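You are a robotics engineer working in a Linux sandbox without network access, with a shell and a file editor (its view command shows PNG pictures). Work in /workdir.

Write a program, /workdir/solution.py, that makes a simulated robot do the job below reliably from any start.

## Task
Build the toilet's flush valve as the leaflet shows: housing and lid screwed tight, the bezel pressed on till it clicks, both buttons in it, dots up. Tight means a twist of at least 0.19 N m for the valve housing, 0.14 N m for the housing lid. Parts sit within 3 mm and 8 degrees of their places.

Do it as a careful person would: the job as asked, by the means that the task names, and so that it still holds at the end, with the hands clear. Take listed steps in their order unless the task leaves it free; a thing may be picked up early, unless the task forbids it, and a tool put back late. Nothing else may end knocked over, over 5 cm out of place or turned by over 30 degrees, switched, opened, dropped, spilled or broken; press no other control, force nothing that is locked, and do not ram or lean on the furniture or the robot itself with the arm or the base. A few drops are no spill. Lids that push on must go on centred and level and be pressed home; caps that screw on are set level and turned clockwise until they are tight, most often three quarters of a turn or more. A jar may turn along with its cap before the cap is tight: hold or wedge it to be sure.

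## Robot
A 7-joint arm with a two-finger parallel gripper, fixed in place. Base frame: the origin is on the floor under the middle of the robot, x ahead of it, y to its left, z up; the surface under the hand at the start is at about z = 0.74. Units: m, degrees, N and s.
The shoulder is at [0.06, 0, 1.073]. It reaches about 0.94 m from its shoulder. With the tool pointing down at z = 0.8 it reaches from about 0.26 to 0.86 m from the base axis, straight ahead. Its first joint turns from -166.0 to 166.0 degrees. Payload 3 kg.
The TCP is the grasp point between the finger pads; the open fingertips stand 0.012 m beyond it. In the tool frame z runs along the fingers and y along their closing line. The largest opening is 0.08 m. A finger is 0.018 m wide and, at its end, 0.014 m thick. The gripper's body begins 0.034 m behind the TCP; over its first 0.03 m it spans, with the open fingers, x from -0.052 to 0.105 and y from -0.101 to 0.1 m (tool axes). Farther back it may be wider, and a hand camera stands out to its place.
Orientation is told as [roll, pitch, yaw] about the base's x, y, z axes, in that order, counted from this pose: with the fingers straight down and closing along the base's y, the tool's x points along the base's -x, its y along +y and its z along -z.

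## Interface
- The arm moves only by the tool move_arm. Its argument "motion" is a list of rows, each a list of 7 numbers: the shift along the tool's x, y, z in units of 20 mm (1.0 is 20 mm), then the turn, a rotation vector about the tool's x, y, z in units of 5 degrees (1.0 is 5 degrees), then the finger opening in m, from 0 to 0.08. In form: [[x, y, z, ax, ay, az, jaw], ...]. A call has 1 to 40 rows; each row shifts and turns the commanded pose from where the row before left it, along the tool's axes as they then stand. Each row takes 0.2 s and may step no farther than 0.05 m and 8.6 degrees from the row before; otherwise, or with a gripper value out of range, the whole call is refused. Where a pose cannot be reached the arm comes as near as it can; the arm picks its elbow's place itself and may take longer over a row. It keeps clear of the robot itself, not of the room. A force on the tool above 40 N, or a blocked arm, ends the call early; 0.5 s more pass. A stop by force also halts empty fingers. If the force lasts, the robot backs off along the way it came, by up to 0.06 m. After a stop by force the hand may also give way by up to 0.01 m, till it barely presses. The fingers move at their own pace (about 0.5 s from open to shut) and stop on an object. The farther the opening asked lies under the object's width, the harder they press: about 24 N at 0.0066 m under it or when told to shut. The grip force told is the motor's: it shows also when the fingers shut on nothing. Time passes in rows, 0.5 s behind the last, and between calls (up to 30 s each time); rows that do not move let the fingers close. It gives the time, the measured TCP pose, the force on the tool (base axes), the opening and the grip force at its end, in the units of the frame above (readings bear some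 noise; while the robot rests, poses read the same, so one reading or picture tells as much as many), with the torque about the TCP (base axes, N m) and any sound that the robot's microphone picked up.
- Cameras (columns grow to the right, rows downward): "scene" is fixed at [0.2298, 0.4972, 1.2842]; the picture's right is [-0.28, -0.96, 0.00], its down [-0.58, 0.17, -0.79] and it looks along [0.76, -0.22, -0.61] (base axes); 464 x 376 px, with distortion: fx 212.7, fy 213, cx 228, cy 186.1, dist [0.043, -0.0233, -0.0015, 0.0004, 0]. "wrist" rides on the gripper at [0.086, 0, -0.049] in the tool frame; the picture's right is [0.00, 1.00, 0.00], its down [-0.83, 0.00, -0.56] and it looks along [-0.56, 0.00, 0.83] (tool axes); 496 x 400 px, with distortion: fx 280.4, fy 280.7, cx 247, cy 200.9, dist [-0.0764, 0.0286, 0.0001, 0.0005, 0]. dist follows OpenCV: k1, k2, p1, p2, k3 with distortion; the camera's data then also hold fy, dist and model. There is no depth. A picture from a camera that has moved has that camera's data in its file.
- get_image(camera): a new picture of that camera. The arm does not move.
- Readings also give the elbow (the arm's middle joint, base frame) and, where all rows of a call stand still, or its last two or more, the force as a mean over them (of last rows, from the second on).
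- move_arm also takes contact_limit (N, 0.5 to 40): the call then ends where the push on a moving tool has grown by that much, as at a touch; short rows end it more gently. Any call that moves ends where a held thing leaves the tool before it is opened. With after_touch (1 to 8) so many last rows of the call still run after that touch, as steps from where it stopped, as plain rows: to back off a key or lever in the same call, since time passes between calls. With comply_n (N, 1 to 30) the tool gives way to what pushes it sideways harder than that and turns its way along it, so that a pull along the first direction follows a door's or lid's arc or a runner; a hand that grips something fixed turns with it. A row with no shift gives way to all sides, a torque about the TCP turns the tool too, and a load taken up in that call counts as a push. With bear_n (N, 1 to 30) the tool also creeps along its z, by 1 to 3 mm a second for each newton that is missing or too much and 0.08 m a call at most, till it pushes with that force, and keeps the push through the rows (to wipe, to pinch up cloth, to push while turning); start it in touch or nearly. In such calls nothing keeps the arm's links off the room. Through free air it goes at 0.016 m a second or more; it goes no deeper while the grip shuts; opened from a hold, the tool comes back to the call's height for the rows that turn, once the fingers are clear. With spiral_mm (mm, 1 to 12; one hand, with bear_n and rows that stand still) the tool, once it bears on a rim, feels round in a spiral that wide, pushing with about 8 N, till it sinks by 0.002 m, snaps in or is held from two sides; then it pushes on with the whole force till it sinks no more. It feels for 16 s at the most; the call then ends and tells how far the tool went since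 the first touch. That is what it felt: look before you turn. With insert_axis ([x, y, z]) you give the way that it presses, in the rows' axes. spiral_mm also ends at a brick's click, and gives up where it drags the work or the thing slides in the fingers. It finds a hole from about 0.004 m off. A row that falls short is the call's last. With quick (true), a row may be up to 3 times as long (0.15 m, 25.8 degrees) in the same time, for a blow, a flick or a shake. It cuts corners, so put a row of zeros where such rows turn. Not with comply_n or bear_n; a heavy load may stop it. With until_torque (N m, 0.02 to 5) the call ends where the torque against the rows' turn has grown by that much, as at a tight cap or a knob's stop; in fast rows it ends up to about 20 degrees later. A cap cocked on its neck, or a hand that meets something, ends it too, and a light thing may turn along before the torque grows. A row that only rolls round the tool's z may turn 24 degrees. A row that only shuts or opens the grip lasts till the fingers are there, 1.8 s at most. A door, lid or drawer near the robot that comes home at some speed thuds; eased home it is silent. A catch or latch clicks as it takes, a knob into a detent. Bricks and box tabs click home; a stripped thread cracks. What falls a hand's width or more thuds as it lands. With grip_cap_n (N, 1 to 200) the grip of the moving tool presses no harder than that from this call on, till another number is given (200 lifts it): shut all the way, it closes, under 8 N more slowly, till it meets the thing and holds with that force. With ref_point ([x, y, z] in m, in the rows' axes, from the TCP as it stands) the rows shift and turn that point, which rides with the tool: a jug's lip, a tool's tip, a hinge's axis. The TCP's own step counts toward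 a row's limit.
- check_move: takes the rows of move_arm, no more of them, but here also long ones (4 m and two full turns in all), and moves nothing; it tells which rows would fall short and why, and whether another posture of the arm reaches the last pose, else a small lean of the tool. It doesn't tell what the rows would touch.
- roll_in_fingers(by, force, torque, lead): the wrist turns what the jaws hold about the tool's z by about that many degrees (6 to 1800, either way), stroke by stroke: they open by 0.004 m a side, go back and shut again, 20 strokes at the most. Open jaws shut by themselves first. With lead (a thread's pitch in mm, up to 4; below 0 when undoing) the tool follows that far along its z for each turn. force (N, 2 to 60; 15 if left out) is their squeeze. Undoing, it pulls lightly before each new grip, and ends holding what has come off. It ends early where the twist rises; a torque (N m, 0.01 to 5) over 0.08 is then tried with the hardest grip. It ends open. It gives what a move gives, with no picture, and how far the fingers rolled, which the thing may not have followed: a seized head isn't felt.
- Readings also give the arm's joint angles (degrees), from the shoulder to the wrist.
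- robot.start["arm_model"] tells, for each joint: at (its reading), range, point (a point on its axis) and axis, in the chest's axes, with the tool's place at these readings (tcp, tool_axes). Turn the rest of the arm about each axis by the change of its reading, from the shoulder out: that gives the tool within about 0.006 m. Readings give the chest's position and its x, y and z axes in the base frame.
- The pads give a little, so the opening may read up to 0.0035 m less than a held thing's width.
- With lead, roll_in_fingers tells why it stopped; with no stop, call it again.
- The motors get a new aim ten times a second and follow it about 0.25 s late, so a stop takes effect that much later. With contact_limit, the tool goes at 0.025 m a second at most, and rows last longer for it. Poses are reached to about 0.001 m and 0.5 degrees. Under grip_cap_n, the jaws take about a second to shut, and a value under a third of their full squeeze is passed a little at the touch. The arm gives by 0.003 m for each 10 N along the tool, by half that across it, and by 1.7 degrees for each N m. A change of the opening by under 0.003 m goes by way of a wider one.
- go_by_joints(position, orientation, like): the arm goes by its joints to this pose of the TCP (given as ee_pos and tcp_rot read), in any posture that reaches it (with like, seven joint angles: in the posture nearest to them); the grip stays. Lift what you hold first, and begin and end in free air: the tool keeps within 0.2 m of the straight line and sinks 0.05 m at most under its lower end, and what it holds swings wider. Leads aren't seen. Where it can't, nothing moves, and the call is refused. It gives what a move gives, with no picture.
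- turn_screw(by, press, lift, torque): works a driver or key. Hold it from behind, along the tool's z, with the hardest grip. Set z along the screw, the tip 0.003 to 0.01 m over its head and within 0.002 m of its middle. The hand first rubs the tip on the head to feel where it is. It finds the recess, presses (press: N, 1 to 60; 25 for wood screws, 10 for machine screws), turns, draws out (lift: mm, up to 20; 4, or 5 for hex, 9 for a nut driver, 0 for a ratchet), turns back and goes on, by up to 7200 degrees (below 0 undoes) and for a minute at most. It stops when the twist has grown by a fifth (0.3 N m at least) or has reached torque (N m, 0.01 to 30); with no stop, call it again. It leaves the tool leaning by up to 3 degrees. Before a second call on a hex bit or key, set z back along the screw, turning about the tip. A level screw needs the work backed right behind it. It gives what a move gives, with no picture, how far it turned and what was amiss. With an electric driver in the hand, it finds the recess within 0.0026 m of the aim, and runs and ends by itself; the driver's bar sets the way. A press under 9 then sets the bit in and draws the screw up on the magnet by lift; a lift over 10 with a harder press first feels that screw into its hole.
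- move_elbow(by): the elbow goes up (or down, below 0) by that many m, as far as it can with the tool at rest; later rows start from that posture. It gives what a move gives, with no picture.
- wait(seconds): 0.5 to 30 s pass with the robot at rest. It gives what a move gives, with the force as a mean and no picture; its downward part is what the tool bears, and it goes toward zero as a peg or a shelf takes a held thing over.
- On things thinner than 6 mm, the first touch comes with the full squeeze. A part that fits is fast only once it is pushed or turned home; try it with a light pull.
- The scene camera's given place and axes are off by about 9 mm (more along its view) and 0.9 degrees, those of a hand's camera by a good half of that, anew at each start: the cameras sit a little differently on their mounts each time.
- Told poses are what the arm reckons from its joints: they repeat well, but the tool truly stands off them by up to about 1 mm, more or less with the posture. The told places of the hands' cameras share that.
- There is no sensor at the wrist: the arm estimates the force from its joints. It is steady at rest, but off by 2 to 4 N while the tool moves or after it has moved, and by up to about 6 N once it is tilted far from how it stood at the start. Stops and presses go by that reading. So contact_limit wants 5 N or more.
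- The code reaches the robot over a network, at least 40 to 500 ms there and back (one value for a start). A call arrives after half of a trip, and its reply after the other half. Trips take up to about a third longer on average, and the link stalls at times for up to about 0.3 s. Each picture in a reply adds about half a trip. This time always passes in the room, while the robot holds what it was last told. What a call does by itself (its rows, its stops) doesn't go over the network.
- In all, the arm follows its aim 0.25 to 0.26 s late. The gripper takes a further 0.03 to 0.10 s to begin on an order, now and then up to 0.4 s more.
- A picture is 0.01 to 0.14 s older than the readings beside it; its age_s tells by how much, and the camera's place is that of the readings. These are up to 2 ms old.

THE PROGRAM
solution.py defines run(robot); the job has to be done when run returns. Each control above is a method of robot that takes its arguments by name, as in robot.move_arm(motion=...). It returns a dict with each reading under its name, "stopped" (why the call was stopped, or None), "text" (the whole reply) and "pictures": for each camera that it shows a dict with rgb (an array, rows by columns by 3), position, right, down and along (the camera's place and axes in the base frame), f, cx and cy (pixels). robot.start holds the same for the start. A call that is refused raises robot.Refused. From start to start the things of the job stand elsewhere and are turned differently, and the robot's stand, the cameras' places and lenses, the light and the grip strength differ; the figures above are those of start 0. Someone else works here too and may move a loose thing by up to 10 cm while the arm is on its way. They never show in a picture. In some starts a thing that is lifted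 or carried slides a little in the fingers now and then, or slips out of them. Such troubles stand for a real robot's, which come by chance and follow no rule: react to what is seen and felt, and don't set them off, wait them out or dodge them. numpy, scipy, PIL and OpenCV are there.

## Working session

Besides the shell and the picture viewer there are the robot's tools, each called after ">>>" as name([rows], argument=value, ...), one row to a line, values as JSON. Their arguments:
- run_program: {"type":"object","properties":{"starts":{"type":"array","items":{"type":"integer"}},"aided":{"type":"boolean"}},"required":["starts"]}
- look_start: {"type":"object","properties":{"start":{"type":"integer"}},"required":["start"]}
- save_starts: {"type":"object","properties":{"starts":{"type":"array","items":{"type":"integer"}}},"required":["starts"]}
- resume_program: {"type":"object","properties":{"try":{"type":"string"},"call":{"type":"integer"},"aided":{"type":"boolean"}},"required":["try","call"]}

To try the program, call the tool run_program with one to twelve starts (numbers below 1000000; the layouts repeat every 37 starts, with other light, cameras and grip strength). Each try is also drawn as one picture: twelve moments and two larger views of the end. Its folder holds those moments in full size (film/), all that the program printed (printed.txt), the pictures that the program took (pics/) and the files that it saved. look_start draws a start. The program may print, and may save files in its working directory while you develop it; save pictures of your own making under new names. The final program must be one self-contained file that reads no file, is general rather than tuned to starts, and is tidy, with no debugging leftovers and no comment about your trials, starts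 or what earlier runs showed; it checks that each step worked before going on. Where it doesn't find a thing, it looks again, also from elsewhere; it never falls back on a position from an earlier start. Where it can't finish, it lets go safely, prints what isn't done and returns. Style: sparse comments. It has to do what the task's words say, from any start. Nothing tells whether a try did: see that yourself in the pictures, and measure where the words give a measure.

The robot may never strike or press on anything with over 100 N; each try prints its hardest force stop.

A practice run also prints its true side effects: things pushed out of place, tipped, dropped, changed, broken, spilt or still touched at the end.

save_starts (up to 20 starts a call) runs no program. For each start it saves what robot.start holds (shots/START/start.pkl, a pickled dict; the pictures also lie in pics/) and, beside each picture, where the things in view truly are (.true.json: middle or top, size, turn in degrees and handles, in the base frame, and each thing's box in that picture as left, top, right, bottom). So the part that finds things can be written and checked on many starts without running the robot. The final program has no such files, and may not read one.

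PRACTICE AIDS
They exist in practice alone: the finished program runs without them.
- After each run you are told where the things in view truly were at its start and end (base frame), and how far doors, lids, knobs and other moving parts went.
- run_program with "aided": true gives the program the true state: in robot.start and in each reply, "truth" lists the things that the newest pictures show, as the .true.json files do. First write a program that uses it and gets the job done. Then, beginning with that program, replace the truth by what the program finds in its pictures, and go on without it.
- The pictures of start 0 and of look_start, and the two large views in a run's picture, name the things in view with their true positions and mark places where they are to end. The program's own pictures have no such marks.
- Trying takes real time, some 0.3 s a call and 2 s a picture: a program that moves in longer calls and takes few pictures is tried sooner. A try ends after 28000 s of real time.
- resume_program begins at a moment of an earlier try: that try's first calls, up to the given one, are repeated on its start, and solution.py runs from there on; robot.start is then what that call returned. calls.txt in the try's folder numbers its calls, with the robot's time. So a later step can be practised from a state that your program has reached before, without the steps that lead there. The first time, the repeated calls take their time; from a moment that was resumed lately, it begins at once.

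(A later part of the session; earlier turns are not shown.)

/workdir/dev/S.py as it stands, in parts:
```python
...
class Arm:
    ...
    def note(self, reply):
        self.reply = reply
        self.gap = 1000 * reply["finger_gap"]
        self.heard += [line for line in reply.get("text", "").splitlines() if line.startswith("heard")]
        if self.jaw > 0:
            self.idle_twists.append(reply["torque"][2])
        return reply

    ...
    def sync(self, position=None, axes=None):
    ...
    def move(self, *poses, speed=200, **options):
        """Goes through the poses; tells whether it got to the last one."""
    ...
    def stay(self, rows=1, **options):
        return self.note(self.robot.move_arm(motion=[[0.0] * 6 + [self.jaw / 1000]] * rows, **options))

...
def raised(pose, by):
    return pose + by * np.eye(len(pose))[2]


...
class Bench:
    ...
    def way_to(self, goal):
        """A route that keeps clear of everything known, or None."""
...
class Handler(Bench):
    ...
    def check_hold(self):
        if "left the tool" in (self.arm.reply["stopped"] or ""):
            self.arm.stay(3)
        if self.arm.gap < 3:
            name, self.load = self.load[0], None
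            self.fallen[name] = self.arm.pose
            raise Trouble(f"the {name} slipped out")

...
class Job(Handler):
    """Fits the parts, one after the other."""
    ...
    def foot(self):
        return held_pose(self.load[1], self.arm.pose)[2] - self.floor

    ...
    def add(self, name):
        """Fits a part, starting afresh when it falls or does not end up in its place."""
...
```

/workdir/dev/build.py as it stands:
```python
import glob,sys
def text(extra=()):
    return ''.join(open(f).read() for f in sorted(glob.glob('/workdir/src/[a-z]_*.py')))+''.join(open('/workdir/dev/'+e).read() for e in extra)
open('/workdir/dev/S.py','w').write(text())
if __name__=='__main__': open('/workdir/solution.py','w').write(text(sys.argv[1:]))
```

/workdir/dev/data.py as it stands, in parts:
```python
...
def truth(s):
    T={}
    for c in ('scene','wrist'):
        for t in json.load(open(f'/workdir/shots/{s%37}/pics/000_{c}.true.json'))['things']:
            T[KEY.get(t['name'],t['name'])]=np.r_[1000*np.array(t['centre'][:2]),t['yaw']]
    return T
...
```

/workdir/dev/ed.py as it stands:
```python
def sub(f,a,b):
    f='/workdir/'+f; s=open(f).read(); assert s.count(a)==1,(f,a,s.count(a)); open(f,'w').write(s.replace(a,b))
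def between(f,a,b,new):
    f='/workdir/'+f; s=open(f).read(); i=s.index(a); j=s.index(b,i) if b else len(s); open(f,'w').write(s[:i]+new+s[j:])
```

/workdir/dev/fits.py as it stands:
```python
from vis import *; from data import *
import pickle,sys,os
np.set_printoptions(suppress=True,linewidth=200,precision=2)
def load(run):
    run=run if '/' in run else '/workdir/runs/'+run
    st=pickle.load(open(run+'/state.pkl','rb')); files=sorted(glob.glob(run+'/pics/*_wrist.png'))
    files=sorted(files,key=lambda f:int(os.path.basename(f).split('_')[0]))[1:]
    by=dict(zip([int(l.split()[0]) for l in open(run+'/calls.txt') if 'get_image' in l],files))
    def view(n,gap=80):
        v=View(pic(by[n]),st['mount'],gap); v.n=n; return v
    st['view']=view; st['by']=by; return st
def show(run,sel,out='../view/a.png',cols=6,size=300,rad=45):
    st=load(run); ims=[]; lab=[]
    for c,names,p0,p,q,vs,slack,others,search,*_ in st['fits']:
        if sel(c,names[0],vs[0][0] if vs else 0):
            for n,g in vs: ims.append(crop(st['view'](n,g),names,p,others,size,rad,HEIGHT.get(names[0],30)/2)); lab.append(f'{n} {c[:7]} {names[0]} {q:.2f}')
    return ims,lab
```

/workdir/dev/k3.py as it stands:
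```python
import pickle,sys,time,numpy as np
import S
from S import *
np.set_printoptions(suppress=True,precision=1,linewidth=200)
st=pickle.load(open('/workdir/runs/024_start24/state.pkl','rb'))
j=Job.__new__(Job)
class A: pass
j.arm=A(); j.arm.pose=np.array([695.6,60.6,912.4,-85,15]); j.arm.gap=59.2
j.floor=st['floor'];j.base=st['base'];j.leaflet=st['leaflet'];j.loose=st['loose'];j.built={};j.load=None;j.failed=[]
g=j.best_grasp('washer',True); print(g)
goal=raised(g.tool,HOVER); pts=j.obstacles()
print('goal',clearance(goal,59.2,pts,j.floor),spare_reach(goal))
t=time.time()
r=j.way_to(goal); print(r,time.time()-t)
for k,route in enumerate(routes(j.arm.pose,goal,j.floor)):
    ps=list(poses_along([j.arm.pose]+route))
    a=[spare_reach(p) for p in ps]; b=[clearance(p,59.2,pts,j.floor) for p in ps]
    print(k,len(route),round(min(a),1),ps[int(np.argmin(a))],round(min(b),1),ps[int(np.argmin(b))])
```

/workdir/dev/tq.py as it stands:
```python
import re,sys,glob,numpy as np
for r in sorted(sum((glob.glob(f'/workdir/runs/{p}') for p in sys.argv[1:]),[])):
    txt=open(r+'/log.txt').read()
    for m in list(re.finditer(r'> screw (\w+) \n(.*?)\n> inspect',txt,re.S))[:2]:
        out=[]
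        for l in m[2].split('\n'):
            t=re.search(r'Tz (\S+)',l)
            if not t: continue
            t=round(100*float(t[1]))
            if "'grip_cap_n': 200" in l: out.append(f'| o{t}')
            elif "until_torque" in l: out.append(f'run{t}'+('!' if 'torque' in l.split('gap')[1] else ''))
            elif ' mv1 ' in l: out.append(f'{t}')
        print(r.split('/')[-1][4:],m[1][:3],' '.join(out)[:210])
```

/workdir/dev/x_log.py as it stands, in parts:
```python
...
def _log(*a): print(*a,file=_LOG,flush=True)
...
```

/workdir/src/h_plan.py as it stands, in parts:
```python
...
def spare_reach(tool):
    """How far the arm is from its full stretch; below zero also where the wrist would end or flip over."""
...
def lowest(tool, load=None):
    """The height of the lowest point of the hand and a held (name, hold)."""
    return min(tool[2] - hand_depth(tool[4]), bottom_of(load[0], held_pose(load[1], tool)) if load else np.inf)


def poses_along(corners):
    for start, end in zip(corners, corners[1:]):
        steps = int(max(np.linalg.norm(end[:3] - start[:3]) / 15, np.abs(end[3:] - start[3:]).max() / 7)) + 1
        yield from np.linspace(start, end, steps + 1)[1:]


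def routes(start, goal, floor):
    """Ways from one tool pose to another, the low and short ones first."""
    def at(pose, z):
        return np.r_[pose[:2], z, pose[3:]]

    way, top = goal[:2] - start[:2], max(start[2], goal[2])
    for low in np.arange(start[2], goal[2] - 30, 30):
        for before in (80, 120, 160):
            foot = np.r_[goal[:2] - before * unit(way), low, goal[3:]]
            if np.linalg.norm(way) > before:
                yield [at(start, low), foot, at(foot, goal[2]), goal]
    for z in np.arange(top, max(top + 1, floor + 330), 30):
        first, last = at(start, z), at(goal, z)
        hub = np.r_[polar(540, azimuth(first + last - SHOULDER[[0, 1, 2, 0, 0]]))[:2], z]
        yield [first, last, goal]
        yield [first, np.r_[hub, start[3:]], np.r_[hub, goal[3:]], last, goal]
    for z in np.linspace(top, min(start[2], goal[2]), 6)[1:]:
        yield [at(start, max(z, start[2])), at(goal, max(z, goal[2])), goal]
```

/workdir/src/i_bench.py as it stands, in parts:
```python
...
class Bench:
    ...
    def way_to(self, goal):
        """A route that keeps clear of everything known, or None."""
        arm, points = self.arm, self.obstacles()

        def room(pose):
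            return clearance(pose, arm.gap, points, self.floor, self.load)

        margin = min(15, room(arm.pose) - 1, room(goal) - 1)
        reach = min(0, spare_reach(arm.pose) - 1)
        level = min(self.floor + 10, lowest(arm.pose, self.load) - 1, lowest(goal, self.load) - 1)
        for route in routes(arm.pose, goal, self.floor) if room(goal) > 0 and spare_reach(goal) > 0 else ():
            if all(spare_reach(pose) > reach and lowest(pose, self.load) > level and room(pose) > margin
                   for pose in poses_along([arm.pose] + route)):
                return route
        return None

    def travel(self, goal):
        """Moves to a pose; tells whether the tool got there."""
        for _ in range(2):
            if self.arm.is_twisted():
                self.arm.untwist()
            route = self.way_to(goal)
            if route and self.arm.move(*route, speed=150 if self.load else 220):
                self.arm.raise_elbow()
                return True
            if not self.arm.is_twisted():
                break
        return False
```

```bash
cd /workdir/dev; cat > /tmp/e1.py <<'E'
from ed import *
sub('src/h_plan.py','''    for z in np.linspace(top, min(start[2], goal[2]), 6)[1:]:
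        yield [at(start, max(z, start[2])), at(goal, max(z, goal[2])), goal]
''','''

def detour(start, goal, passable):
    """A route found by growing trees of random steps from both of its ends, or None."""
    chance, trees = np.random.default_rng(0), ([[start]], [[goal]])
    for k in range(400):
        grown, other = trees[k % 2], trees[1 - k % 2]
        path = grown[chance.integers(len(grown))]
        step = path[-1] + chance.normal(size=5) * (60, 60, 45, 30, 12)
        if -35 < step[4] < 55 and passable([path[-1], step]):
            grown.append(path + [step])
            nearest = min(other, key=lambda branch: np.linalg.norm((branch[-1] - step) * (1, 1, 1, 2, 4)))
            if passable([step, nearest[-1]]):
                route = grown[-1] + nearest[::-1]
                return (route[::-1] if k % 2 else route)[1:]
    return None
''')
between('src/i_bench.py','''        margin = min(15, room(arm.pose) - 1''','''    def travel(self, goal):''','''        def passable(corners):
            return all(spare_reach(pose) > reach and lowest(pose, self.load) > level and room(pose) > margin
                       for pose in poses_along(corners))

        if room(goal) <= 0 or spare_reach(goal) <= 0:
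            return None
        margin = min(15, room(arm.pose) - 1, room(goal) - 1)
        reach = min(0, spare_reach(arm.pose) - 1)
        level = min(self.floor + 10, lowest(arm.pose, self.load) - 1, lowest(goal, self.load) - 1)
        plain = (route for route in routes(arm.pose, goal, self.floor) if passable([arm.pose] + route))
        return next(plain, None) or detour(arm.pose, goal, passable)

''')
E
cat ed.py; python3 /tmp/e1.py 2>&1 || PYTHONPATH=. python3 /tmp/e1.py; sed -n '/def way_to/,/def travel/p' ../src/i_bench.py; python3 build.py x_log.py; python3 k3.py | head -12
```

```text
def sub(f,a,b):
    f='/workdir/'+f; s=open(f).read(); assert s.count(a)==1,(f,a,s.count(a)); open(f,'w').write(s.replace(a,b))
def between(f,a,b,new):
    f='/workdir/'+f; s=open(f).read(); i=s.index(a); j=s.index(b,i) if b else len(s); open(f,'w').write(s[:i]+new+s[j:])
Traceback (most recent call last):
  File "/tmp/e1.py", line 1, in <module>
    from ed import *
ModuleNotFoundError: No module named 'ed'
    def way_to(self, goal):
        """A route that keeps clear of everything known, or None."""
        arm, points = self.arm, self.obstacles()

        def room(pose):
            return clearance(pose, arm.gap, points, self.floor, self.load)

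        def passable(corners):
            return all(spare_reach(pose) > reach and lowest(pose, self.load) > level and room(pose) > margin
                       for pose in poses_along(corners))

        if room(goal) <= 0 or spare_reach(goal) <= 0:
            return None
        margin = min(15, room(arm.pose) - 1, room(goal) - 1)
        reach = min(0, spare_reach(arm.pose) - 1)
        level = min(self.floor + 10, lowest(arm.pose, self.load) - 1, lowest(goal, self.load) - 1)
        plain = (route for route in routes(arm.pose, goal, self.floor) if passable([arm.pose] + route))
        return next(plain, None) or detour(arm.pose, goal, passable)

    def travel(self, goal):
Grasp(cost=np.float64(31.758312101221485), tool=array([907.5, 200.4, 756.9, 153.3,  50. ]), jaw=59, square=True, rest=(0, 0, np.float64(-153.3038977681728)))
goal 19.774420040704268 14.39715654529391
[array([ 698.1,  -78.9,  902.6, -122.4,    6.2]), array([ 688.5,  -46.5,  912.2, -111.7,   -1.6]), array([ 727.9, -123.8,  930. ,  -98.8,    6.7]), array([ 698.2, -104. ,  918.4,  -51.3,   22.6]), array([ 595.9, -166.4,  929. ,   -7.4,   25.9]), array([ 651.1, -233.6,  980.8,  -19. ,   27.8]), array([833.5, 244. , 842.4, 148.5,  34.6]), array([893.7, 221.9, 806.6, 162.9,  37.1]), array([907.5, 200.4, 821.9, 153.3,  50. ])] 2.0294113159179688
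0 3 -70.8 [816.7 140.5 912.4  51.2  35. ] 4.2 [828.8 148.5 912.4  64.8  37. ]
1 5 -1.0 [591.8  93.6 912.4 132.9  47. ] 17.9 [907.5 200.4 847.8 153.3  50. ]
2 3 -73.1 [816.7 140.5 942.4  51.2  35. ] 15.0 [834.9 152.5 942.4  71.6  38. ]
3 5 -1.0 [591.8  93.6 942.4 139.7  48. ] 18.1 [907.5 200.4 835.3 153.3  50. ]
4 3 -76.6 [816.7 140.5 972.4  51.2  35. ] 18.0 [907.5 200.4 849.3 153.3  50. ]
5 5 -1.0 [591.8  93.6 972.4 139.7  48. ] 18.0 [907.5 200.4 849.3 153.3  50. ]
6 3 -81.1 [ 816.7  140.5 1002.4   51.2   35. ] 17.9 [907.5 200.4 849.7 153.3  50. ]
7 5 -1.0 [ 591.8   93.6 1002.4  146.5   49. ] 17.9 [907.5 200.4 849.7 153.3  50. ]
8 3 -86.8 [ 816.7  140.5 1032.4   51.2   35. ] 17.8 [907.5 200.4 850.  153.3  50. ]
```

```bash
cd /workdir/dev; cat > e1.py <<'E'
from ed import *
sub('src/h_plan.py','''                return (route[::-1] if k % 2 else route)[1:]
''','''                return shortened(route[::-1] if k % 2 else route, passable)
''')
sub('src/h_plan.py','''def detour(start, goal, passable):''','''def shortened(path, passable):
    """The corners after the first that the path cannot do without."""
    if len(path) < 2:
        return []
    k = next(k for k in range(len(path) - 1, 0, -1) if k == 1 or passable([path[0], path[k]]))
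    return [path[k]] + shortened(path[k:], passable)


def detour(start, goal, passable):''')
E
python3 e1.py; python3 build.py x_log.py; python3 k3.py | head -3; export OMP_NUM_THREADS=1; (python3 kin.py - 0 1 > /tmp/k0.txt 2>&1 &) ; sleep 8; (python3 kin.py jmd 0 3 > /tmp/kjmd.txt 2>&1 &); cd ..; dev/lg.sh 024_start66 "base .[0-9 ]" 1 200; python3 dev/tq.py "024_*" | cut -c1-200 | head -40
```

```text
Grasp(cost=np.float64(31.758312101221485), tool=array([907.5, 200.4, 756.9, 153.3,  50. ]), jaw=59, square=True, rest=(0, 0, np.float64(-153.3038977681728)))
goal 19.774420040704268 14.39715654529391
[array([ 651.1, -233.6,  980.8,  -19. ,   27.8]), array([833.5, 244. , 842.4, 148.5,  34.6]), array([907.5, 200.4, 821.9, 153.3,  50. ])] 2.2880356311798096
 base [600.66 149.89 740.54 0 0 -0.03] leaflet [828 268 -6.67] mount [-4.42 -2.99 4.39 -0.42 0.49 -0.07] cpu 51.053789163
start12 hou | o-4 run-13 -6 3 -1 6 | o4 run13 8 -11 6 0 | o3 run-9! 26 75 53 25 | o-11
start12 lid | o3 run-1 -4 7 -5 -1 | o-6 run18 -1 5 4 -2 | o1 run11 11 14 2 3 | o0 run-5! 14 79 38 20 | o-8
start20 hou | o31 run35 21 33 18 13 | o8 run31 26 28 25 17 | o12 run3! 48 39 72 76 | o13
start20 lid | o26 run35 34 35 29 32 | o38 run32! 28 17 11 3 | o5 run21 23 19 27 33 | o24 run-6! 57 48 90 81 | o26
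start32 hou | o-25 run-14 -19 -12 -23 -18 | o-2 run-13 -28 -23 -24 -25 | o-16 run-12 -2 42 4 -20 36 | o-21
start32 lid | o-24 run-30 -26 -12 -23 -39 | o-25 run-25 -39 -17 -25 -45 | o-19 run-29 -22 -34 -32 -17 | o-19 run-30! 12 4 50 18 | o-28
start35 hou | o8 run18 23 6 -7 23 | o12 run-13 16 6 17 6 | o17 run-7! 75 50 48 36 | o9
start38 hou | o6 run-1 2 2 8 5 | o1 run8 2 7 -2 2 | o3 run-10! 65 68 67 6 | o3
start38 lid | o0 run8 10 -1 -4 -3 | o0 run12 -2 3 5 -4 | o1 run3 -8 16 12 26 | o0 run-8! 26 48 23 69 | o2
start39 hou | o-5 run-4 4 -3 9 -9 | o-2 run-4 -1 -3 -7 8 | o6 run1! 37 15 11 40 | o-11
start39 lid | o-3 run-10 -14 -9 -20 -10 | o-4 run-7 -6 -6 -3 -6 | o-13 run-2 5 -2 -4 2 | o-4 run-26! 10 10 52 28 25 | o-6
start41 hou | o3 run-8 -1 0 -3 -2 | o1 run-7 -3 2 -3 -2 | o1 run-4! 67 41 17 66 | o-1
start41 lid | o0 run4 -4 3 -5 -3 | o2 run1 -4 0 7 -1 | o2 run-3 4 4 0 16 | o0 run-15! 28 36 63 67 | o3
start44 hou | o11 run-3 2 3 7 -9 | o-9 run-4 -7 -5 6 3 | o-6 run-24! 30 63 34 34 | o5
start44 lid | o-5 run4 7 -5 -6 -1 | o4 run-3 -15 6 -2 -13 | o0 run-10 -14 -1 9 8 | o4 run-13! 42 27 25 63 | o-7
start60 hou | o14 run12 -1 7 6 8 | o11 run17 11 -4 9 2 | o5 run-8! 83 74 44 27 | o-2
start60 lid | o6 run2 7 -5 10 4 | o7 run8 11 10 11 10 | o13 run7 9 11 3 11 | o10 run3! 63 43 14 76 | o8
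start66 hou | o-40 run-32 -29 -26 -23 -34 | o-28 run-21 -25 -26 -32 -14 | o-14 run0 13 -21 41 14 | o-43
start66 lid | o-25 run-50 -26 -51 -42 -32 | o-33 run-30 -21 -32 -20 -43 | o-47 run-37 -43 -35 -31 -30 | o-42 run-18 -6 -17 27 20 | o-42
```

```bash
cd /workdir/dev; cat > x_drop.py <<'E'


import sys as _sys2
_DROPPED=set(); _RNG=[]
_bring=Job.bring
def _br(s,goal):
    name=s.load[0]
    if not _RNG: _RNG.append(np.random.default_rng(int(s.robot.start['pictures']['wrist']['rgb'].astype(np.int64).sum())))
    rng=_RNG[0]
    if _sys2._getframe(1).f_code.co_name=='line_up' and name not in _DROPPED:
        _DROPPED.add(name)
        route=s.way_to(goal) if rng.random()<0.45 else None
        if route:
            rows=s.arm.rows([np.array(p) for p in route],150)[:36]
            k=int(rng.integers(1,len(rows)+1)); rows=[list(r) for r in rows[:k+1]]
            rows+=[[0.0]*7 for _ in range(k+3-len(rows))]
            for r in rows[k:]: r[6]=min(0.08,(s.arm.gap+12)/1000)
            s.arm.note(s.robot.move_arm(motion=rows)); s.arm.sync()
            _log('** dropped',name,k,s.arm.pose,'from valve',np.linalg.norm(s.arm.pose[:2]-s.base[:2]).round(),'foot',round(s.foot()))
            s.arm.move(raised(s.arm.pose,45)); s.arm.stay(4)
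            s.check_hold()
    return _bring(s,goal)
Job.bring=_br
E
python3 build.py x_log.py x_drop.py; cat /tmp/k0.txt | cut -c1-160 | grep -c ok; grep FAIL /tmp/k0.txt /tmp/kjmd.txt | cut -c1-250
```

```text
5
```

>>> run_program(starts=[24,3,5,6,8,10,11,13])

```text
start 24: the program ran to its end; ended at 1056 s after 581 calls; force stops 0; side effects: none; picture: runs/025_start24/film.png
truly, at the start (base frame, m): seal washer middle [0.908, 0.202, 0.744], turned 112.0 degrees; overflow tube middle [0.531, -0.015, 0.784], turned -109.0 degrees; blue float middle [0.587, 0.3, 0.755], turned 59.0 degrees; green float middle [0.726, -0.232, 0.75], turned 156.0 degrees; large flush button middle [0.567, -0.151, 0.753], turned 129.0 degrees; small flush button middle [0.544, 0.18, 0.753], turned -66.0 degrees; valve housing middle [0.635, 0.408, 0.786], turned 87.0 degrees; housing lid middle [0.766, -0.093, 0.757], turned 62.0 degrees; button bezel middle [0.568, 0.062, 0.757], turned 115.0 degrees
truly, at the end (base frame, m): seal washer middle [0.699, 0.05, 0.774], turned 58.0 degrees; blue float middle [0.7, 0.05, 0.798], turned 58.0 degrees; green float middle [0.7, 0.051, 0.823], turned 155.0 degrees; large flush button middle [0.7, 0.04, 0.892], turned -91.0 degrees; small flush button middle [0.7, 0.065, 0.892], turned -90.0 degrees; valve housing middle [0.7, 0.05, 0.806], turned -94.0 degrees; housing lid middle [0.7, 0.05, 0.857], turned 63.0 degrees; button bezel middle [0.7, 0.05, 0.878], turned -91.0 degrees
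#78 the washer slipped out
#149 the tube slipped out
#222 the blue slipped out
#498 the small slipped out
The valve is built.

start 3: the program ran to its end; ended at 916 s after 542 calls; force stops 0; side effects: none; picture: runs/025_start3/film.png
truly, at the start (base frame, m): seal washer middle [0.725, 0.175, 0.744], turned 167.0 degrees; overflow tube middle [0.674, 0.271, 0.784], turned 20.0 degrees; blue float middle [0.512, 0.252, 0.755], turned 67.0 degrees; green float middle [0.618, -0.144, 0.75], turned -101.0 degrees; large flush button middle [0.717, -0.034, 0.753], turned 72.0 degrees; small flush button middle [0.507, 0.416, 0.753], turned 48.0 degrees; valve housing middle [0.473, 0.097, 0.786], turned -161.0 degrees; housing lid middle [0.779, -0.194, 0.757], turned 167.0 degrees; button bezel middle [0.752, 0.332, 0.757], turned 112.0 degrees
truly, at the end (base frame, m): seal washer middle [0.6, 0.1, 0.774], turned 132.0 degrees; blue float middle [0.6, 0.1, 0.798], turned 69.0 degrees; green float middle [0.6, 0.1, 0.823], turned -101.0 degrees; large flush button middle [0.6, 0.09, 0.892], turned -90.0 degrees; small flush button middle [0.6, 0.116, 0.892], turned -90.0 degrees; valve housing middle [0.6, 0.1, 0.806], turned 21.0 degrees; housing lid middle [0.6, 0.1, 0.857], turned 167.0 degrees; button bezel middle [0.6, 0.1, 0.878], turned -90.0 degrees
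#59 the washer slipped out
#368 the bezel slipped out
#488 the large slipped out
The valve is built.

start 5: the program ran to its end; ended at 644 s after 377 calls; force stops 0; side effects: none; picture: runs/025_start5/film.png
truly, at the start (base frame, m): seal washer middle [0.533, 0.216, 0.744], turned 9.0 degrees; overflow tube middle [0.603, 0.061, 0.784], turned 46.0 degrees; blue float middle [0.715, 0.05, 0.755], turned 165.0 degrees; green float middle [0.773, 0.13, 0.75], turned 67.0 degrees; large flush button middle [0.726, -0.058, 0.753], turned 116.0 degrees; small flush button middle [0.669, 0.575, 0.753], turned -50.0 degrees; valve housing middle [0.609, 0.439, 0.786], turned -120.0 degrees; housing lid middle [0.424, 0.058, 0.757], turned 75.0 degrees; button bezel middle [0.782, 0.264, 0.757], turned -25.0 degrees
truly, at the end (base frame, m): seal washer middle [0.65, 0.201, 0.774], turned 8.0 degrees; overflow tube middle [0.65, 0.2, 0.822], turned 48.0 degrees; blue float middle [0.65, 0.2, 0.798], turned -172.0 degrees; green float middle [0.65, 0.2, 0.823], turned 66.0 degrees; large flush button middle [0.726, -0.058, 0.753], turned 116.0 degrees; small flush button middle [0.47, 0.508, 0.753], turned -77.0 degrees; valve housing middle [0.631, 0.316, 0.786], turned -120.0 degrees; housing lid middle [0.424, 0.058, 0.757], turned 75.0 degrees; button bezel middle [0.782, 0.264, 0.757], turned -25.0 degrees
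#143 the blue slipped out
#261 the housing slipped out
#376 the housing is not to be found
Stopped: the housing is not to be found. Not fitted: housing, lid, bezel, small, large.

start 6: the program ran to its end; ended at 430 s after 195 calls; force stops 0; side effects: none; picture: runs/025_start6/film.png
truly, at the start (base frame, m): seal washer middle [0.659, 0.432, 0.744], turned -17.0 degrees; overflow tube middle [0.81, -0.027, 0.784], turned -87.0 degrees; blue float middle [0.601, 0.252, 0.755], turned 31.0 degrees; green float middle [0.627, 0.089, 0.75], turned 38.0 degrees; large flush button middle [0.836, -0.111, 0.753], turned 148.0 degrees; small flush button middle [0.539, 0.35, 0.753], turned -76.0 degrees; valve housing middle [0.796, 0.46, 0.786], turned 48.0 degrees; housing lid middle [0.741, -0.208, 0.757], turned 112.0 degrees; button bezel middle [0.729, 0.246, 0.757], turned 49.0 degrees
truly, at the end (base frame, m): seal washer middle [0.712, 0.24, 0.778], turned -16.0 degrees; overflow tube middle [0.81, -0.027, 0.784], turned -87.0 degrees; blue float middle [0.601, 0.252, 0.755], turned 31.0 degrees; green float middle [0.627, 0.089, 0.75], turned 38.0 degrees; large flush button middle [0.836, -0.111, 0.753], turned 148.0 degrees; small flush button middle [0.539, 0.35, 0.753], turned -76.0 degrees; valve housing middle [0.661, 0.329, 0.786], turned -34.0 degrees; housing lid middle [0.741, -0.208, 0.757], turned 112.0 degrees; button bezel middle [0.729, 0.246, 0.757], turned 49.0 degrees
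#114 the washer slipped out
#194 the washer is not to be found
Stopped: the washer is not to be found. Not fitted: washer, tube, blue, green, housing, lid, bezel, small, large.

start 8: the program ran to its end; ended at 1056 s after 630 calls; force stops 0; side effects: none; picture: runs/025_start8/film.png
truly, at the start (base frame, m): seal washer middle [0.609, 0.311, 0.744], turned -69.0 degrees; overflow tube middle [0.483, -0.001, 0.784], turned 117.0 degrees; blue float middle [0.675, 0.232, 0.755], turned 29.0 degrees; green float middle [0.462, 0.212, 0.75], turned 147.0 degrees; large flush button middle [0.713, 0.047, 0.753], turned -175.0 degrees; small flush button middle [0.767, 0.101, 0.753], turned 66.0 degrees; valve housing middle [0.622, -0.086, 0.786], turned 123.0 degrees; housing lid middle [0.524, -0.209, 0.757], turned 86.0 degrees; button bezel middle [0.719, 0.435, 0.757], turned -144.0 degrees
truly, at the end (base frame, m): seal washer middle [0.6, 0.1, 0.774], turned -68.0 degrees; blue float middle [0.6, 0.1, 0.798], turned 15.0 degrees; green float middle [0.601, 0.099, 0.823], turned 147.0 degrees; large flush button middle [0.6, 0.09, 0.892], turned -90.0 degrees; small flush button middle [0.6, 0.115, 0.892], turned -89.0 degrees; valve housing middle [0.6, 0.1, 0.806], turned -56.0 degrees; housing lid middle [0.6, 0.1, 0.857], turned 88.0 degrees; button bezel middle [0.6, 0.1, 0.878], turned -90.0 degrees
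#86 the washer slipped out
#210 the blue slipped out
#279 the green slipped out
#346 the housing slipped out
#446 the lid slipped out
The valve is built.

start 10: the program ran to its end; ended at 376 s after 165 calls; force stops 0; side effects: none; picture: runs/025_start10/film.png
truly, at the start (base frame, m): seal washer middle [0.482, 0.049, 0.744], turned -38.0 degrees; overflow tube middle [0.682, 0.029, 0.784], turned 95.0 degrees; blue float middle [0.453, 0.248, 0.755], turned -174.0 degrees; green float middle [0.737, 0.279, 0.75], turned -79.0 degrees; large flush button middle [0.619, -0.035, 0.753], turned 77.0 degrees; small flush button middle [0.759, 0.352, 0.753], turned 45.0 degrees; valve housing middle [0.472, 0.432, 0.786], turned 41.0 degrees; housing lid middle [0.562, -0.172, 0.757], turned -72.0 degrees; button bezel middle [0.507, 0.33, 0.757], turned -155.0 degrees
truly, at the end (base frame, m): seal washer middle [0.521, 0.104, 0.752], turned -66.0 degrees; overflow tube middle [0.682, 0.029, 0.784], turned 95.0 degrees; blue float middle [0.453, 0.248, 0.755], turned -174.0 degrees; green float middle [0.737, 0.279, 0.75], turned -79.0 degrees; large flush button middle [0.619, -0.035, 0.753], turned 77.0 degrees; small flush button middle [0.759, 0.352, 0.753], turned 45.0 degrees; valve housing middle [0.472, 0.432, 0.786], turned 41.0 degrees; housing lid middle [0.562, -0.172, 0.757], turned -72.0 degrees; button bezel middle [0.507, 0.33, 0.757], turned -155.0 degrees
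#59 the washer slipped out
#164 the washer is not to be found
Stopped: the washer is not to be found. Not fitted: washer, tube, blue, green, housing, lid, bezel, small, large.

start 11: the program ran to its end; ended at 1169 s after 721 calls; force stops 0; side effects: none; picture: runs/025_start11/film.png
truly, at the start (base frame, m): seal washer middle [0.842, 0.181, 0.744], turned 97.0 degrees; overflow tube middle [0.767, 0.053, 0.784], turned -9.0 degrees; blue float middle [0.666, 0.592, 0.755], turned 130.0 degrees; green float middle [0.517, 0.209, 0.75], turned -62.0 degrees; large flush button middle [0.612, 0.22, 0.753], turned -146.0 degrees; small flush button middle [0.657, 0.397, 0.753], turned 2.0 degrees; valve housing middle [0.796, 0.327, 0.786], turned -36.0 degrees; housing lid middle [0.774, -0.108, 0.757], turned 115.0 degrees; button bezel middle [0.579, 0.402, 0.757], turned 154.0 degrees
truly, at the end (base frame, m): seal washer middle [0.7, 0.2, 0.774], turned 58.0 degrees; blue float middle [0.7, 0.2, 0.798], turned 49.0 degrees; green float middle [0.7, 0.2, 0.823], turned -66.0 degrees; large flush button middle [0.7, 0.191, 0.892], turned -90.0 degrees; small flush button middle [0.7, 0.215, 0.892], turned -89.0 degrees; valve housing middle [0.7, 0.2, 0.806], turned 142.0 degrees; housing lid middle [0.7, 0.2, 0.857], turned -97.0 degrees; button bezel middle [0.7, 0.2, 0.878], turned -89.0 degrees
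#145 the washer slipped out
#215 the tube slipped out
#452 the lid slipped out
#564 the bezel slipped out
#667 the large slipped out
The valve is built.

start 13: the program ran to its end; ended at 1045 s after 681 calls; force stops 0; side effects: none; picture: runs/025_start13/film.png
truly, at the start (base frame, m): seal washer middle [0.449, 0.246, 0.744], turned -96.0 degrees; overflow tube middle [0.728, 0.258, 0.784], turned 48.0 degrees; blue float middle [0.438, 0.436, 0.755], turned 138.0 degrees; green float middle [0.581, 0.033, 0.75], turned -79.0 degrees; large flush button middle [0.495, -0.114, 0.753], turned 139.0 degrees; small flush button middle [0.503, 0.515, 0.753], turned 43.0 degrees; valve housing middle [0.626, 0.377, 0.786], turned 173.0 degrees; housing lid middle [0.64, -0.112, 0.757], turned 135.0 degrees; button bezel middle [0.712, 0.465, 0.757], turned 88.0 degrees
truly, at the end (base frame, m): seal washer middle [0.6, 0.25, 0.774], turned -98.0 degrees; blue float middle [0.601, 0.251, 0.798], turned 137.0 degrees; green float middle [0.6, 0.251, 0.823], turned -78.0 degrees; large flush button middle [0.599, 0.241, 0.892], turned -90.0 degrees; small flush button middle [0.6, 0.265, 0.892], turned -90.0 degrees; valve housing middle [0.6, 0.25, 0.806], turned -2.0 degrees; housing lid middle [0.6, 0.25, 0.857], turned 133.0 degrees; button bezel middle [0.6, 0.25, 0.878], turned -90.0 degrees
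#168 the green slipped out
#333 the lid slipped out
#442 there is no room to fit the bezel
#464 the bezel slipped out
#551 the small slipped out
#622 the large slipped out
The valve is built.
```

```bash
cd /workdir; grep -h "\*\* dropped" runs/025_*/log.txt | cut -c1-120 | wc -l; for s in 5 6 10; do echo == $s; awk '/\*\* dropped/{buf=""} {buf=buf"\n"$0} END{print buf}' runs/025_start$s/log.txt | grep -v "^  #" | cut -c1-230 | head -40; done; grep FAIL /tmp/k0.txt /tmp/kjmd.txt | cut -c1-250; grep -c . /tmp/k0.txt /tmp/kjmd.txt
```

```text
27
== 5

** dropped housing 8 [629.38 318.21 915.01  68.7    0.1 ] from valve 119.0 foot 96
!! trouble the housing slipped out
> tidy_up 
> search housing 
    noticed bezel[783.1 265.  334.7] small[470.  509.7 282.2]
    leads [629. 320.] [686. 239.]
    noticed housing[630.9 317.1  -0. ]
    made out q=0.49 [631. 317. 786.] [ 0.  0. -0.]
    made out q=0.08 [691. 226. 768.] [268.  90.   0.]
> study housing 
    leads [635. 289.]
    made out q=0.07 [629. 291. 764.] [273. 105.  -0.]
    studied housing False  truth []
> inspect housing 
    fit@inspect #289 ['housing'] d [ -0.12  -0.01 -12.8   -0.     0.    -0.  ] q=0.14
    fit@inspect #289 ['housing'] d [-0.17  0.3  -0.22 -0.   -0.   -0.  ] q=0.08
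    fit@inspect #289 ['housing'] d [-0.13 -0.11  2.75 -0.   -0.   -0.  ] q=0.08
    fit@inspect #289 ['housing'] d [ 0.07  0.09  4.62 -0.    0.   -0.  ] q=0.06
    fit@inspect #289 ['housing'] d [-0.09 -0.1  10.89  0.   -0.    0.  ] q=0.08
    fit@inspect #289 ['housing'] d [-0.06 -0.07 -9.25  0.   -0.    0.  ] q=0.09
    noticed lid[424.1  58.4   0. ] bezel[783.2 264.9 335. ] large[727.2 -57.9 116.2] small[470.3 509.4 282.6]
    leads [229. 247.] [629. 318.] [687. 233.] [ 318. -448.] [641. 254.] [434. 847.]
    noticed housing[630.7 317.    0. ]
    made out q=0.44 [631. 317. 786.] [0. 0. 0.]
    made out q=0.05 [675. 233. 785.] [ -0. 180.  -0.]
> study housing 
    leads [635. 288.]
    made out q=0.07 [630. 292. 768.] [274.  90.  -0.]
    studied housing False  truth []
    noticed lid[423.9  58.2   0. ] bezel[782.9 265.1 334.8] large[727.4 -57.8 116.2] small[469.9 509.7 283.1]
    leads [627. 320.] [ 737. -516.] [692. 234.] [593. 241.] [596. 151.] [ 294. -520.]
    noticed housing[630.8 317.    0. ]
    made out q=0.50 [631. 317. 786.] [0. 0. 0.]
    made out q=0.08 [685. 238. 768.] [190.  90.  -0.]
    made out q=0.05 [604. 229. 768.] [301.  90.  -0.]
> study housing 
    leads [635. 289.]
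    made out q=0.07 [636. 292. 768.] [291.  90.  -0.]
    studied housing False  truth []
== 6

** dropped washer 10 [720.45 210.27 859.46  52.5   -0.  ] from valve 115.0 foot 107
!! trouble the washer slipped out
> tidy_up 
> search washer 
    noticed tube[809.7 -27.5   0. ] blue[601.1 251.3   0. ] green[627.1  87.8  -0. ] small[538.5 349.7 282.7] housing[660.4 328.1   0. ]
    leads [694. 243.]
    noticed
    made out q=0.14 [696. 236. 761.] [-3. 90. -0.]
> inspect washer 
    fit@inspect #130 ['washer'] d [ -0.08   0.02 -10.81   0.    -0.     0.  ] q=0.18
    fit@inspect #130 ['washer'] d [ -0.01  -0.18 -12.13  -0.    -0.    -0.  ] q=0.19
    fit@inspect #130 ['washer'] d [-0.19 -0.05 11.56  0.   -0.    0.  ] q=0.08
    noticed tube[809.5 -27.5   0. ] blue[601.1 251.4   0. ] green[627.   87.7  -0. ] lid[ 740.3 -208.7    0. ] small[538.5 349.6 285.6] large[ 836.  -111.8  147.7] housing[660.6 328.2   0. ]
    leads
    noticed
    noticed tube[809.9 -27.4   0. ] blue[601.3 251.3   0. ] green[627.4  87.7  -0. ] lid[ 740.5 -208.9    0. ] small[538.9 349.6 284.6] large[ 836.2 -111.9  147. ] housing[660.6 328.    0. ]
    leads
    noticed
!! trouble the washer is not to be found
> withdraw 
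end cpu 162.980896324
== 10

** dropped washer 10 [600.66 150.19 861.69  35.7    0.2 ] from valve 1.0 foot 107
!! trouble the washer slipped out
> tidy_up 
> search washer 
    noticed tube[683.1  29.6   0. ] blue[453.9 248.8   0. ] green[738.  279.8   0. ] lid[ 563.2 -171.4    0. ] bezel[507.6 331.3 205.2] small[760.2 352.6  44.4] large[619.5 -34.2  77.4]
    leads [519. 105.]
    noticed washer[517.8 105.5  -0. ]
    made out q=0.27 [522. 105. 745.] [0. 0. 0.]
> study washer 
    leads [521. 105.]
    made out q=0.13 [523. 107. 745.] [ 0.  0. -0.]
    studied washer False  truth []
> inspect washer 
    fit@inspect #88 ['washer'] d [ 0.29 -0.16  1.88  0.   -0.    0.  ] q=0.23
    fit@inspect #88 ['washer'] d [-0.36  0.11 -7.29 -0.   -0.   -0.  ] q=0.17
    fit@inspect #88 ['washer'] d [ -0.07  -0.33 -10.39   0.     0.     0.  ] q=0.12
    noticed tube[682.9  29.6   0. ] blue[454.  248.3   0. ] green[738.  279.7   0. ] housing[473.1 432.8   0. ] lid[ 562.7 -171.6    0. ] bezel[507.6 331.  206.5] small[760.6 352.5  44.8] large[619.5 -34.5  77.9]
    leads [519. 106.]
    noticed washer[522.7 104.8  -0. ]
    noticed tube[683.1  29.5   0. ] blue[454.2 248.5   0. ] green[738.2 280.1   0. ] housing[473.  433.1   0. ] lid[ 563.2 -171.8    0. ] bezel[507.8 331.1 206.2] small[760.4 352.3  45.2] large[619.8 -34.9  77.8]
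    leads [521. 105.]
    noticed
    made out q=0.15 [519. 102. 762.] [133.  90.   0.]
> study washer 
    leads [521. 105.]
    made out q=0.13 [522. 106. 745.] [0. 0. 0.]
    studied washer False  truth []
!! trouble the washer is not to be found
> withdraw 
end cpu 122.464527084
/tmp/kjmd.txt:16 1 FAIL the large is out of reach [881. 203. 766.  78. 180.   0.] base[700. 200.] leaf[908. 276.   5.] green-15 housing-15 moved large[782.  23.] drop large[181.   3.   0.][ 78. 180.] room20 9s
/tmp/k0.txt:37
/tmp/kjmd.txt:111
```

```bash
cd /workdir; cat dev/g6.py; ls runs/025_start5/pics | tail -5
```

```text
from fits import *
ims=[];lab=[]
for run in sys.argv[1:]:
    a,b=show(run,lambda c,n,k:c=='made',size=200,rad=50); ims+=a; lab+=b
montage(ims,'../view/a.png',7,1.0,lab); print(len(ims))
410_wrist.png
413_wrist.json
413_wrist.png
416_wrist.json
416_wrist.png
```

```bash
cd /workdir; cat > dev/dr.py <<'E'
import glob,re,sys
for f in sorted(glob.glob(f'/workdir/runs/{sys.argv[1]}/log.txt')):
    L=open(f).read().split('\n')
    for i,l in enumerate(L):
        if l.startswith('** dropped'):
            n=l.split()[2]; out=[]
            for m in L[i+1:]:
                if m.startswith('> add') or m.startswith('> withdraw'): break
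                if m.startswith('    studied'): out.append(re.sub(r'array|truth.*|\s+studied \w+|[(),]','',m).replace('. ',' ').replace('  ',' ').strip()[:52])
                if m.startswith('> set_down'): out.append('SD')
                if m.startswith('!!') and 'slipped' not in m: out.append(m[11:40])
            print(f.split('/')[3][9:],n,l[l.index('from valve')+11:],'|',' ; '.join(out)[:170])
E
python3 dev/dr.py "025_*"; grep -n "no room to fit" -B14 runs/025_start13/log.txt | cut -c1-200 | head -30
```

```text
10 washer 1.0 foot 107 | False ; False ; the washer is not to be found
11 washer 160.0 foot 107 | True [632.5 54.2 744.7] [0 0 0.]
11 tube 120.0 foot 78 | True [825.6 112.7 755.9] [16 97 -0.] ; SD ; True [755.9 47.1 755.9] [303 97  0.] ; SD
11 lid 265.0 foot 20 | True [830.3 61.5 757.7] [0 0 1.]
11 bezel 120.0 foot 75 | True [647.1 312.3 757.7] [ 0  0 272.]
11 large 164.0 foot 21 | True [568.5 101.9 753.7] [ 0 0 51.]
13 green 119.0 foot 46 | True [589.6 126.6 750.4] [0 0 0.]
13 housing 120.0 foot 20 | 
13 lid 135.0 foot 149 | True [615.5 102.2 757.4] [0 0 1.]
13 bezel 122.0 foot 111 | True [477.7 319.8 765.4] [177 70 -0.] ; SD
13 small 237.0 foot 20 | True [517.1 478.2 753.4] [ 0  0 355.]
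13 large 366.0 foot 20 | True [ 495.5 -112.4 753.4] [ 0  0 139.]
24 washer 89.0 foot 106 | True [716.3 165.9 745.5] [ 0 0 -0.]
24 tube 160.0 foot 78 | True [550.5 -8.7 785.5] [0 0 0.]
24 blue 120.0 foot 147 | True [654.8 159.9 756.5] [0 0 0.]
24 small 126.0 foot 125 | True [603.9 135.9 754.5] [ 0  0 270.]
3 washer 119.0 foot 78 | True [700.1 160.7 745 ] [0 0 0.]
3 bezel 254.0 foot 50 | True [739.3 312.2 758 ] [ 0  0 139.]
3 large 167.0 foot 20 | True [711 -34.5 754 ] [ 0  0 326.]
5 blue 160.0 foot 96 | True [712.7 23.2 761 ] [88 90 -0.] ; SD
5 housing 119.0 foot 96 | False ; False ; False ; the housing is not to be foun
6 washer 115.0 foot 107 | the washer is not to be found
8 washer 211.0 foot 50 | True [608.9 312.9 744.5] [0 0 0.] ; True [662.6 331.9 744.5] [0 0 0.]
8 blue 26.0 foot 147 | True [685.1 249.4 755.5] [0 0 1.]
8 green 52.0 foot 148 | True [432.3 221.4 750.5] [ 0 0 -0.]
8 housing 160.0 foot 96 | True [619.5 -60.3 786.5] [ 0 0 -0.]
8 lid 161.0 foot 73 | True [564.2 -57.1 757.5] [0 0 1.]
508-> pick bezel 
509-    grasp 1 [447. 346. 771.  47.   0.] True [ 0.  0. 44.]
510-  #430 t=656 stay {'grip_cap_n': 200} [600.1 250.6 910. ] [-0. -0. 66.] F [-1.  2.  0.] Tz 0.18 gap 70.2 0.0 
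511-  #431 t=658 mv8  [446.2 345.9 835.4] [-0.  0. 47.] F [-2.  1.  0.] Tz -0.02 gap 70.2 0.0 
512-    noticed bezel[446.8 346.5  89.1]
513-  #434 t=660 mv1  [447.3 346.8 826. ] [ 0.  0. 47.] F [-0. -0.  1.] Tz 0.19 gap 70.2 0.1 
514-  #435 t=663 mv2 {'contact_limit': 12} [447.4 347.2 771.6] [ 0.  0. 47.] F [-1.  0.  2.] Tz -0.02 gap 70.2 0.1 
515-    fit@close_on #437 ['bezel'] d [ 0.16  0.21  0.    0.   -0.    0.41] q=0.42
516-  #438 t=665 mv1 {'contact_limit': 12} [447.3 347.2 771.6] [-0.  0. 47.] F [-1.  0.  1.] Tz -0.04 gap 70.2 0.1 
517-  #439 t=666 stay {'grip_cap_n': 200} [447.2 347.3 771.6] [-0.  0. 47.] F [-0.  0.  1.] Tz -0.02 gap 53.0 43.8 
518-    fit@close_on #441 ['bezel'] d [-0.43  0.04  0.38 -0.   -0.   -0.33] q=0.59
519-    fit@close_on #441 ['bezel'] d [-0.43  0.04  0.38 -0.   -0.   -0.32] q=0.58
520-  #442 t=668 mv2  [447.2 347.2 791.1] [ 0.  0. 47.] F [-0.  0.  0.] Tz 0.07 gap 53.0 43.6 
521-> insert bezel 
522:!! trouble there is no room to fit the bezel
```

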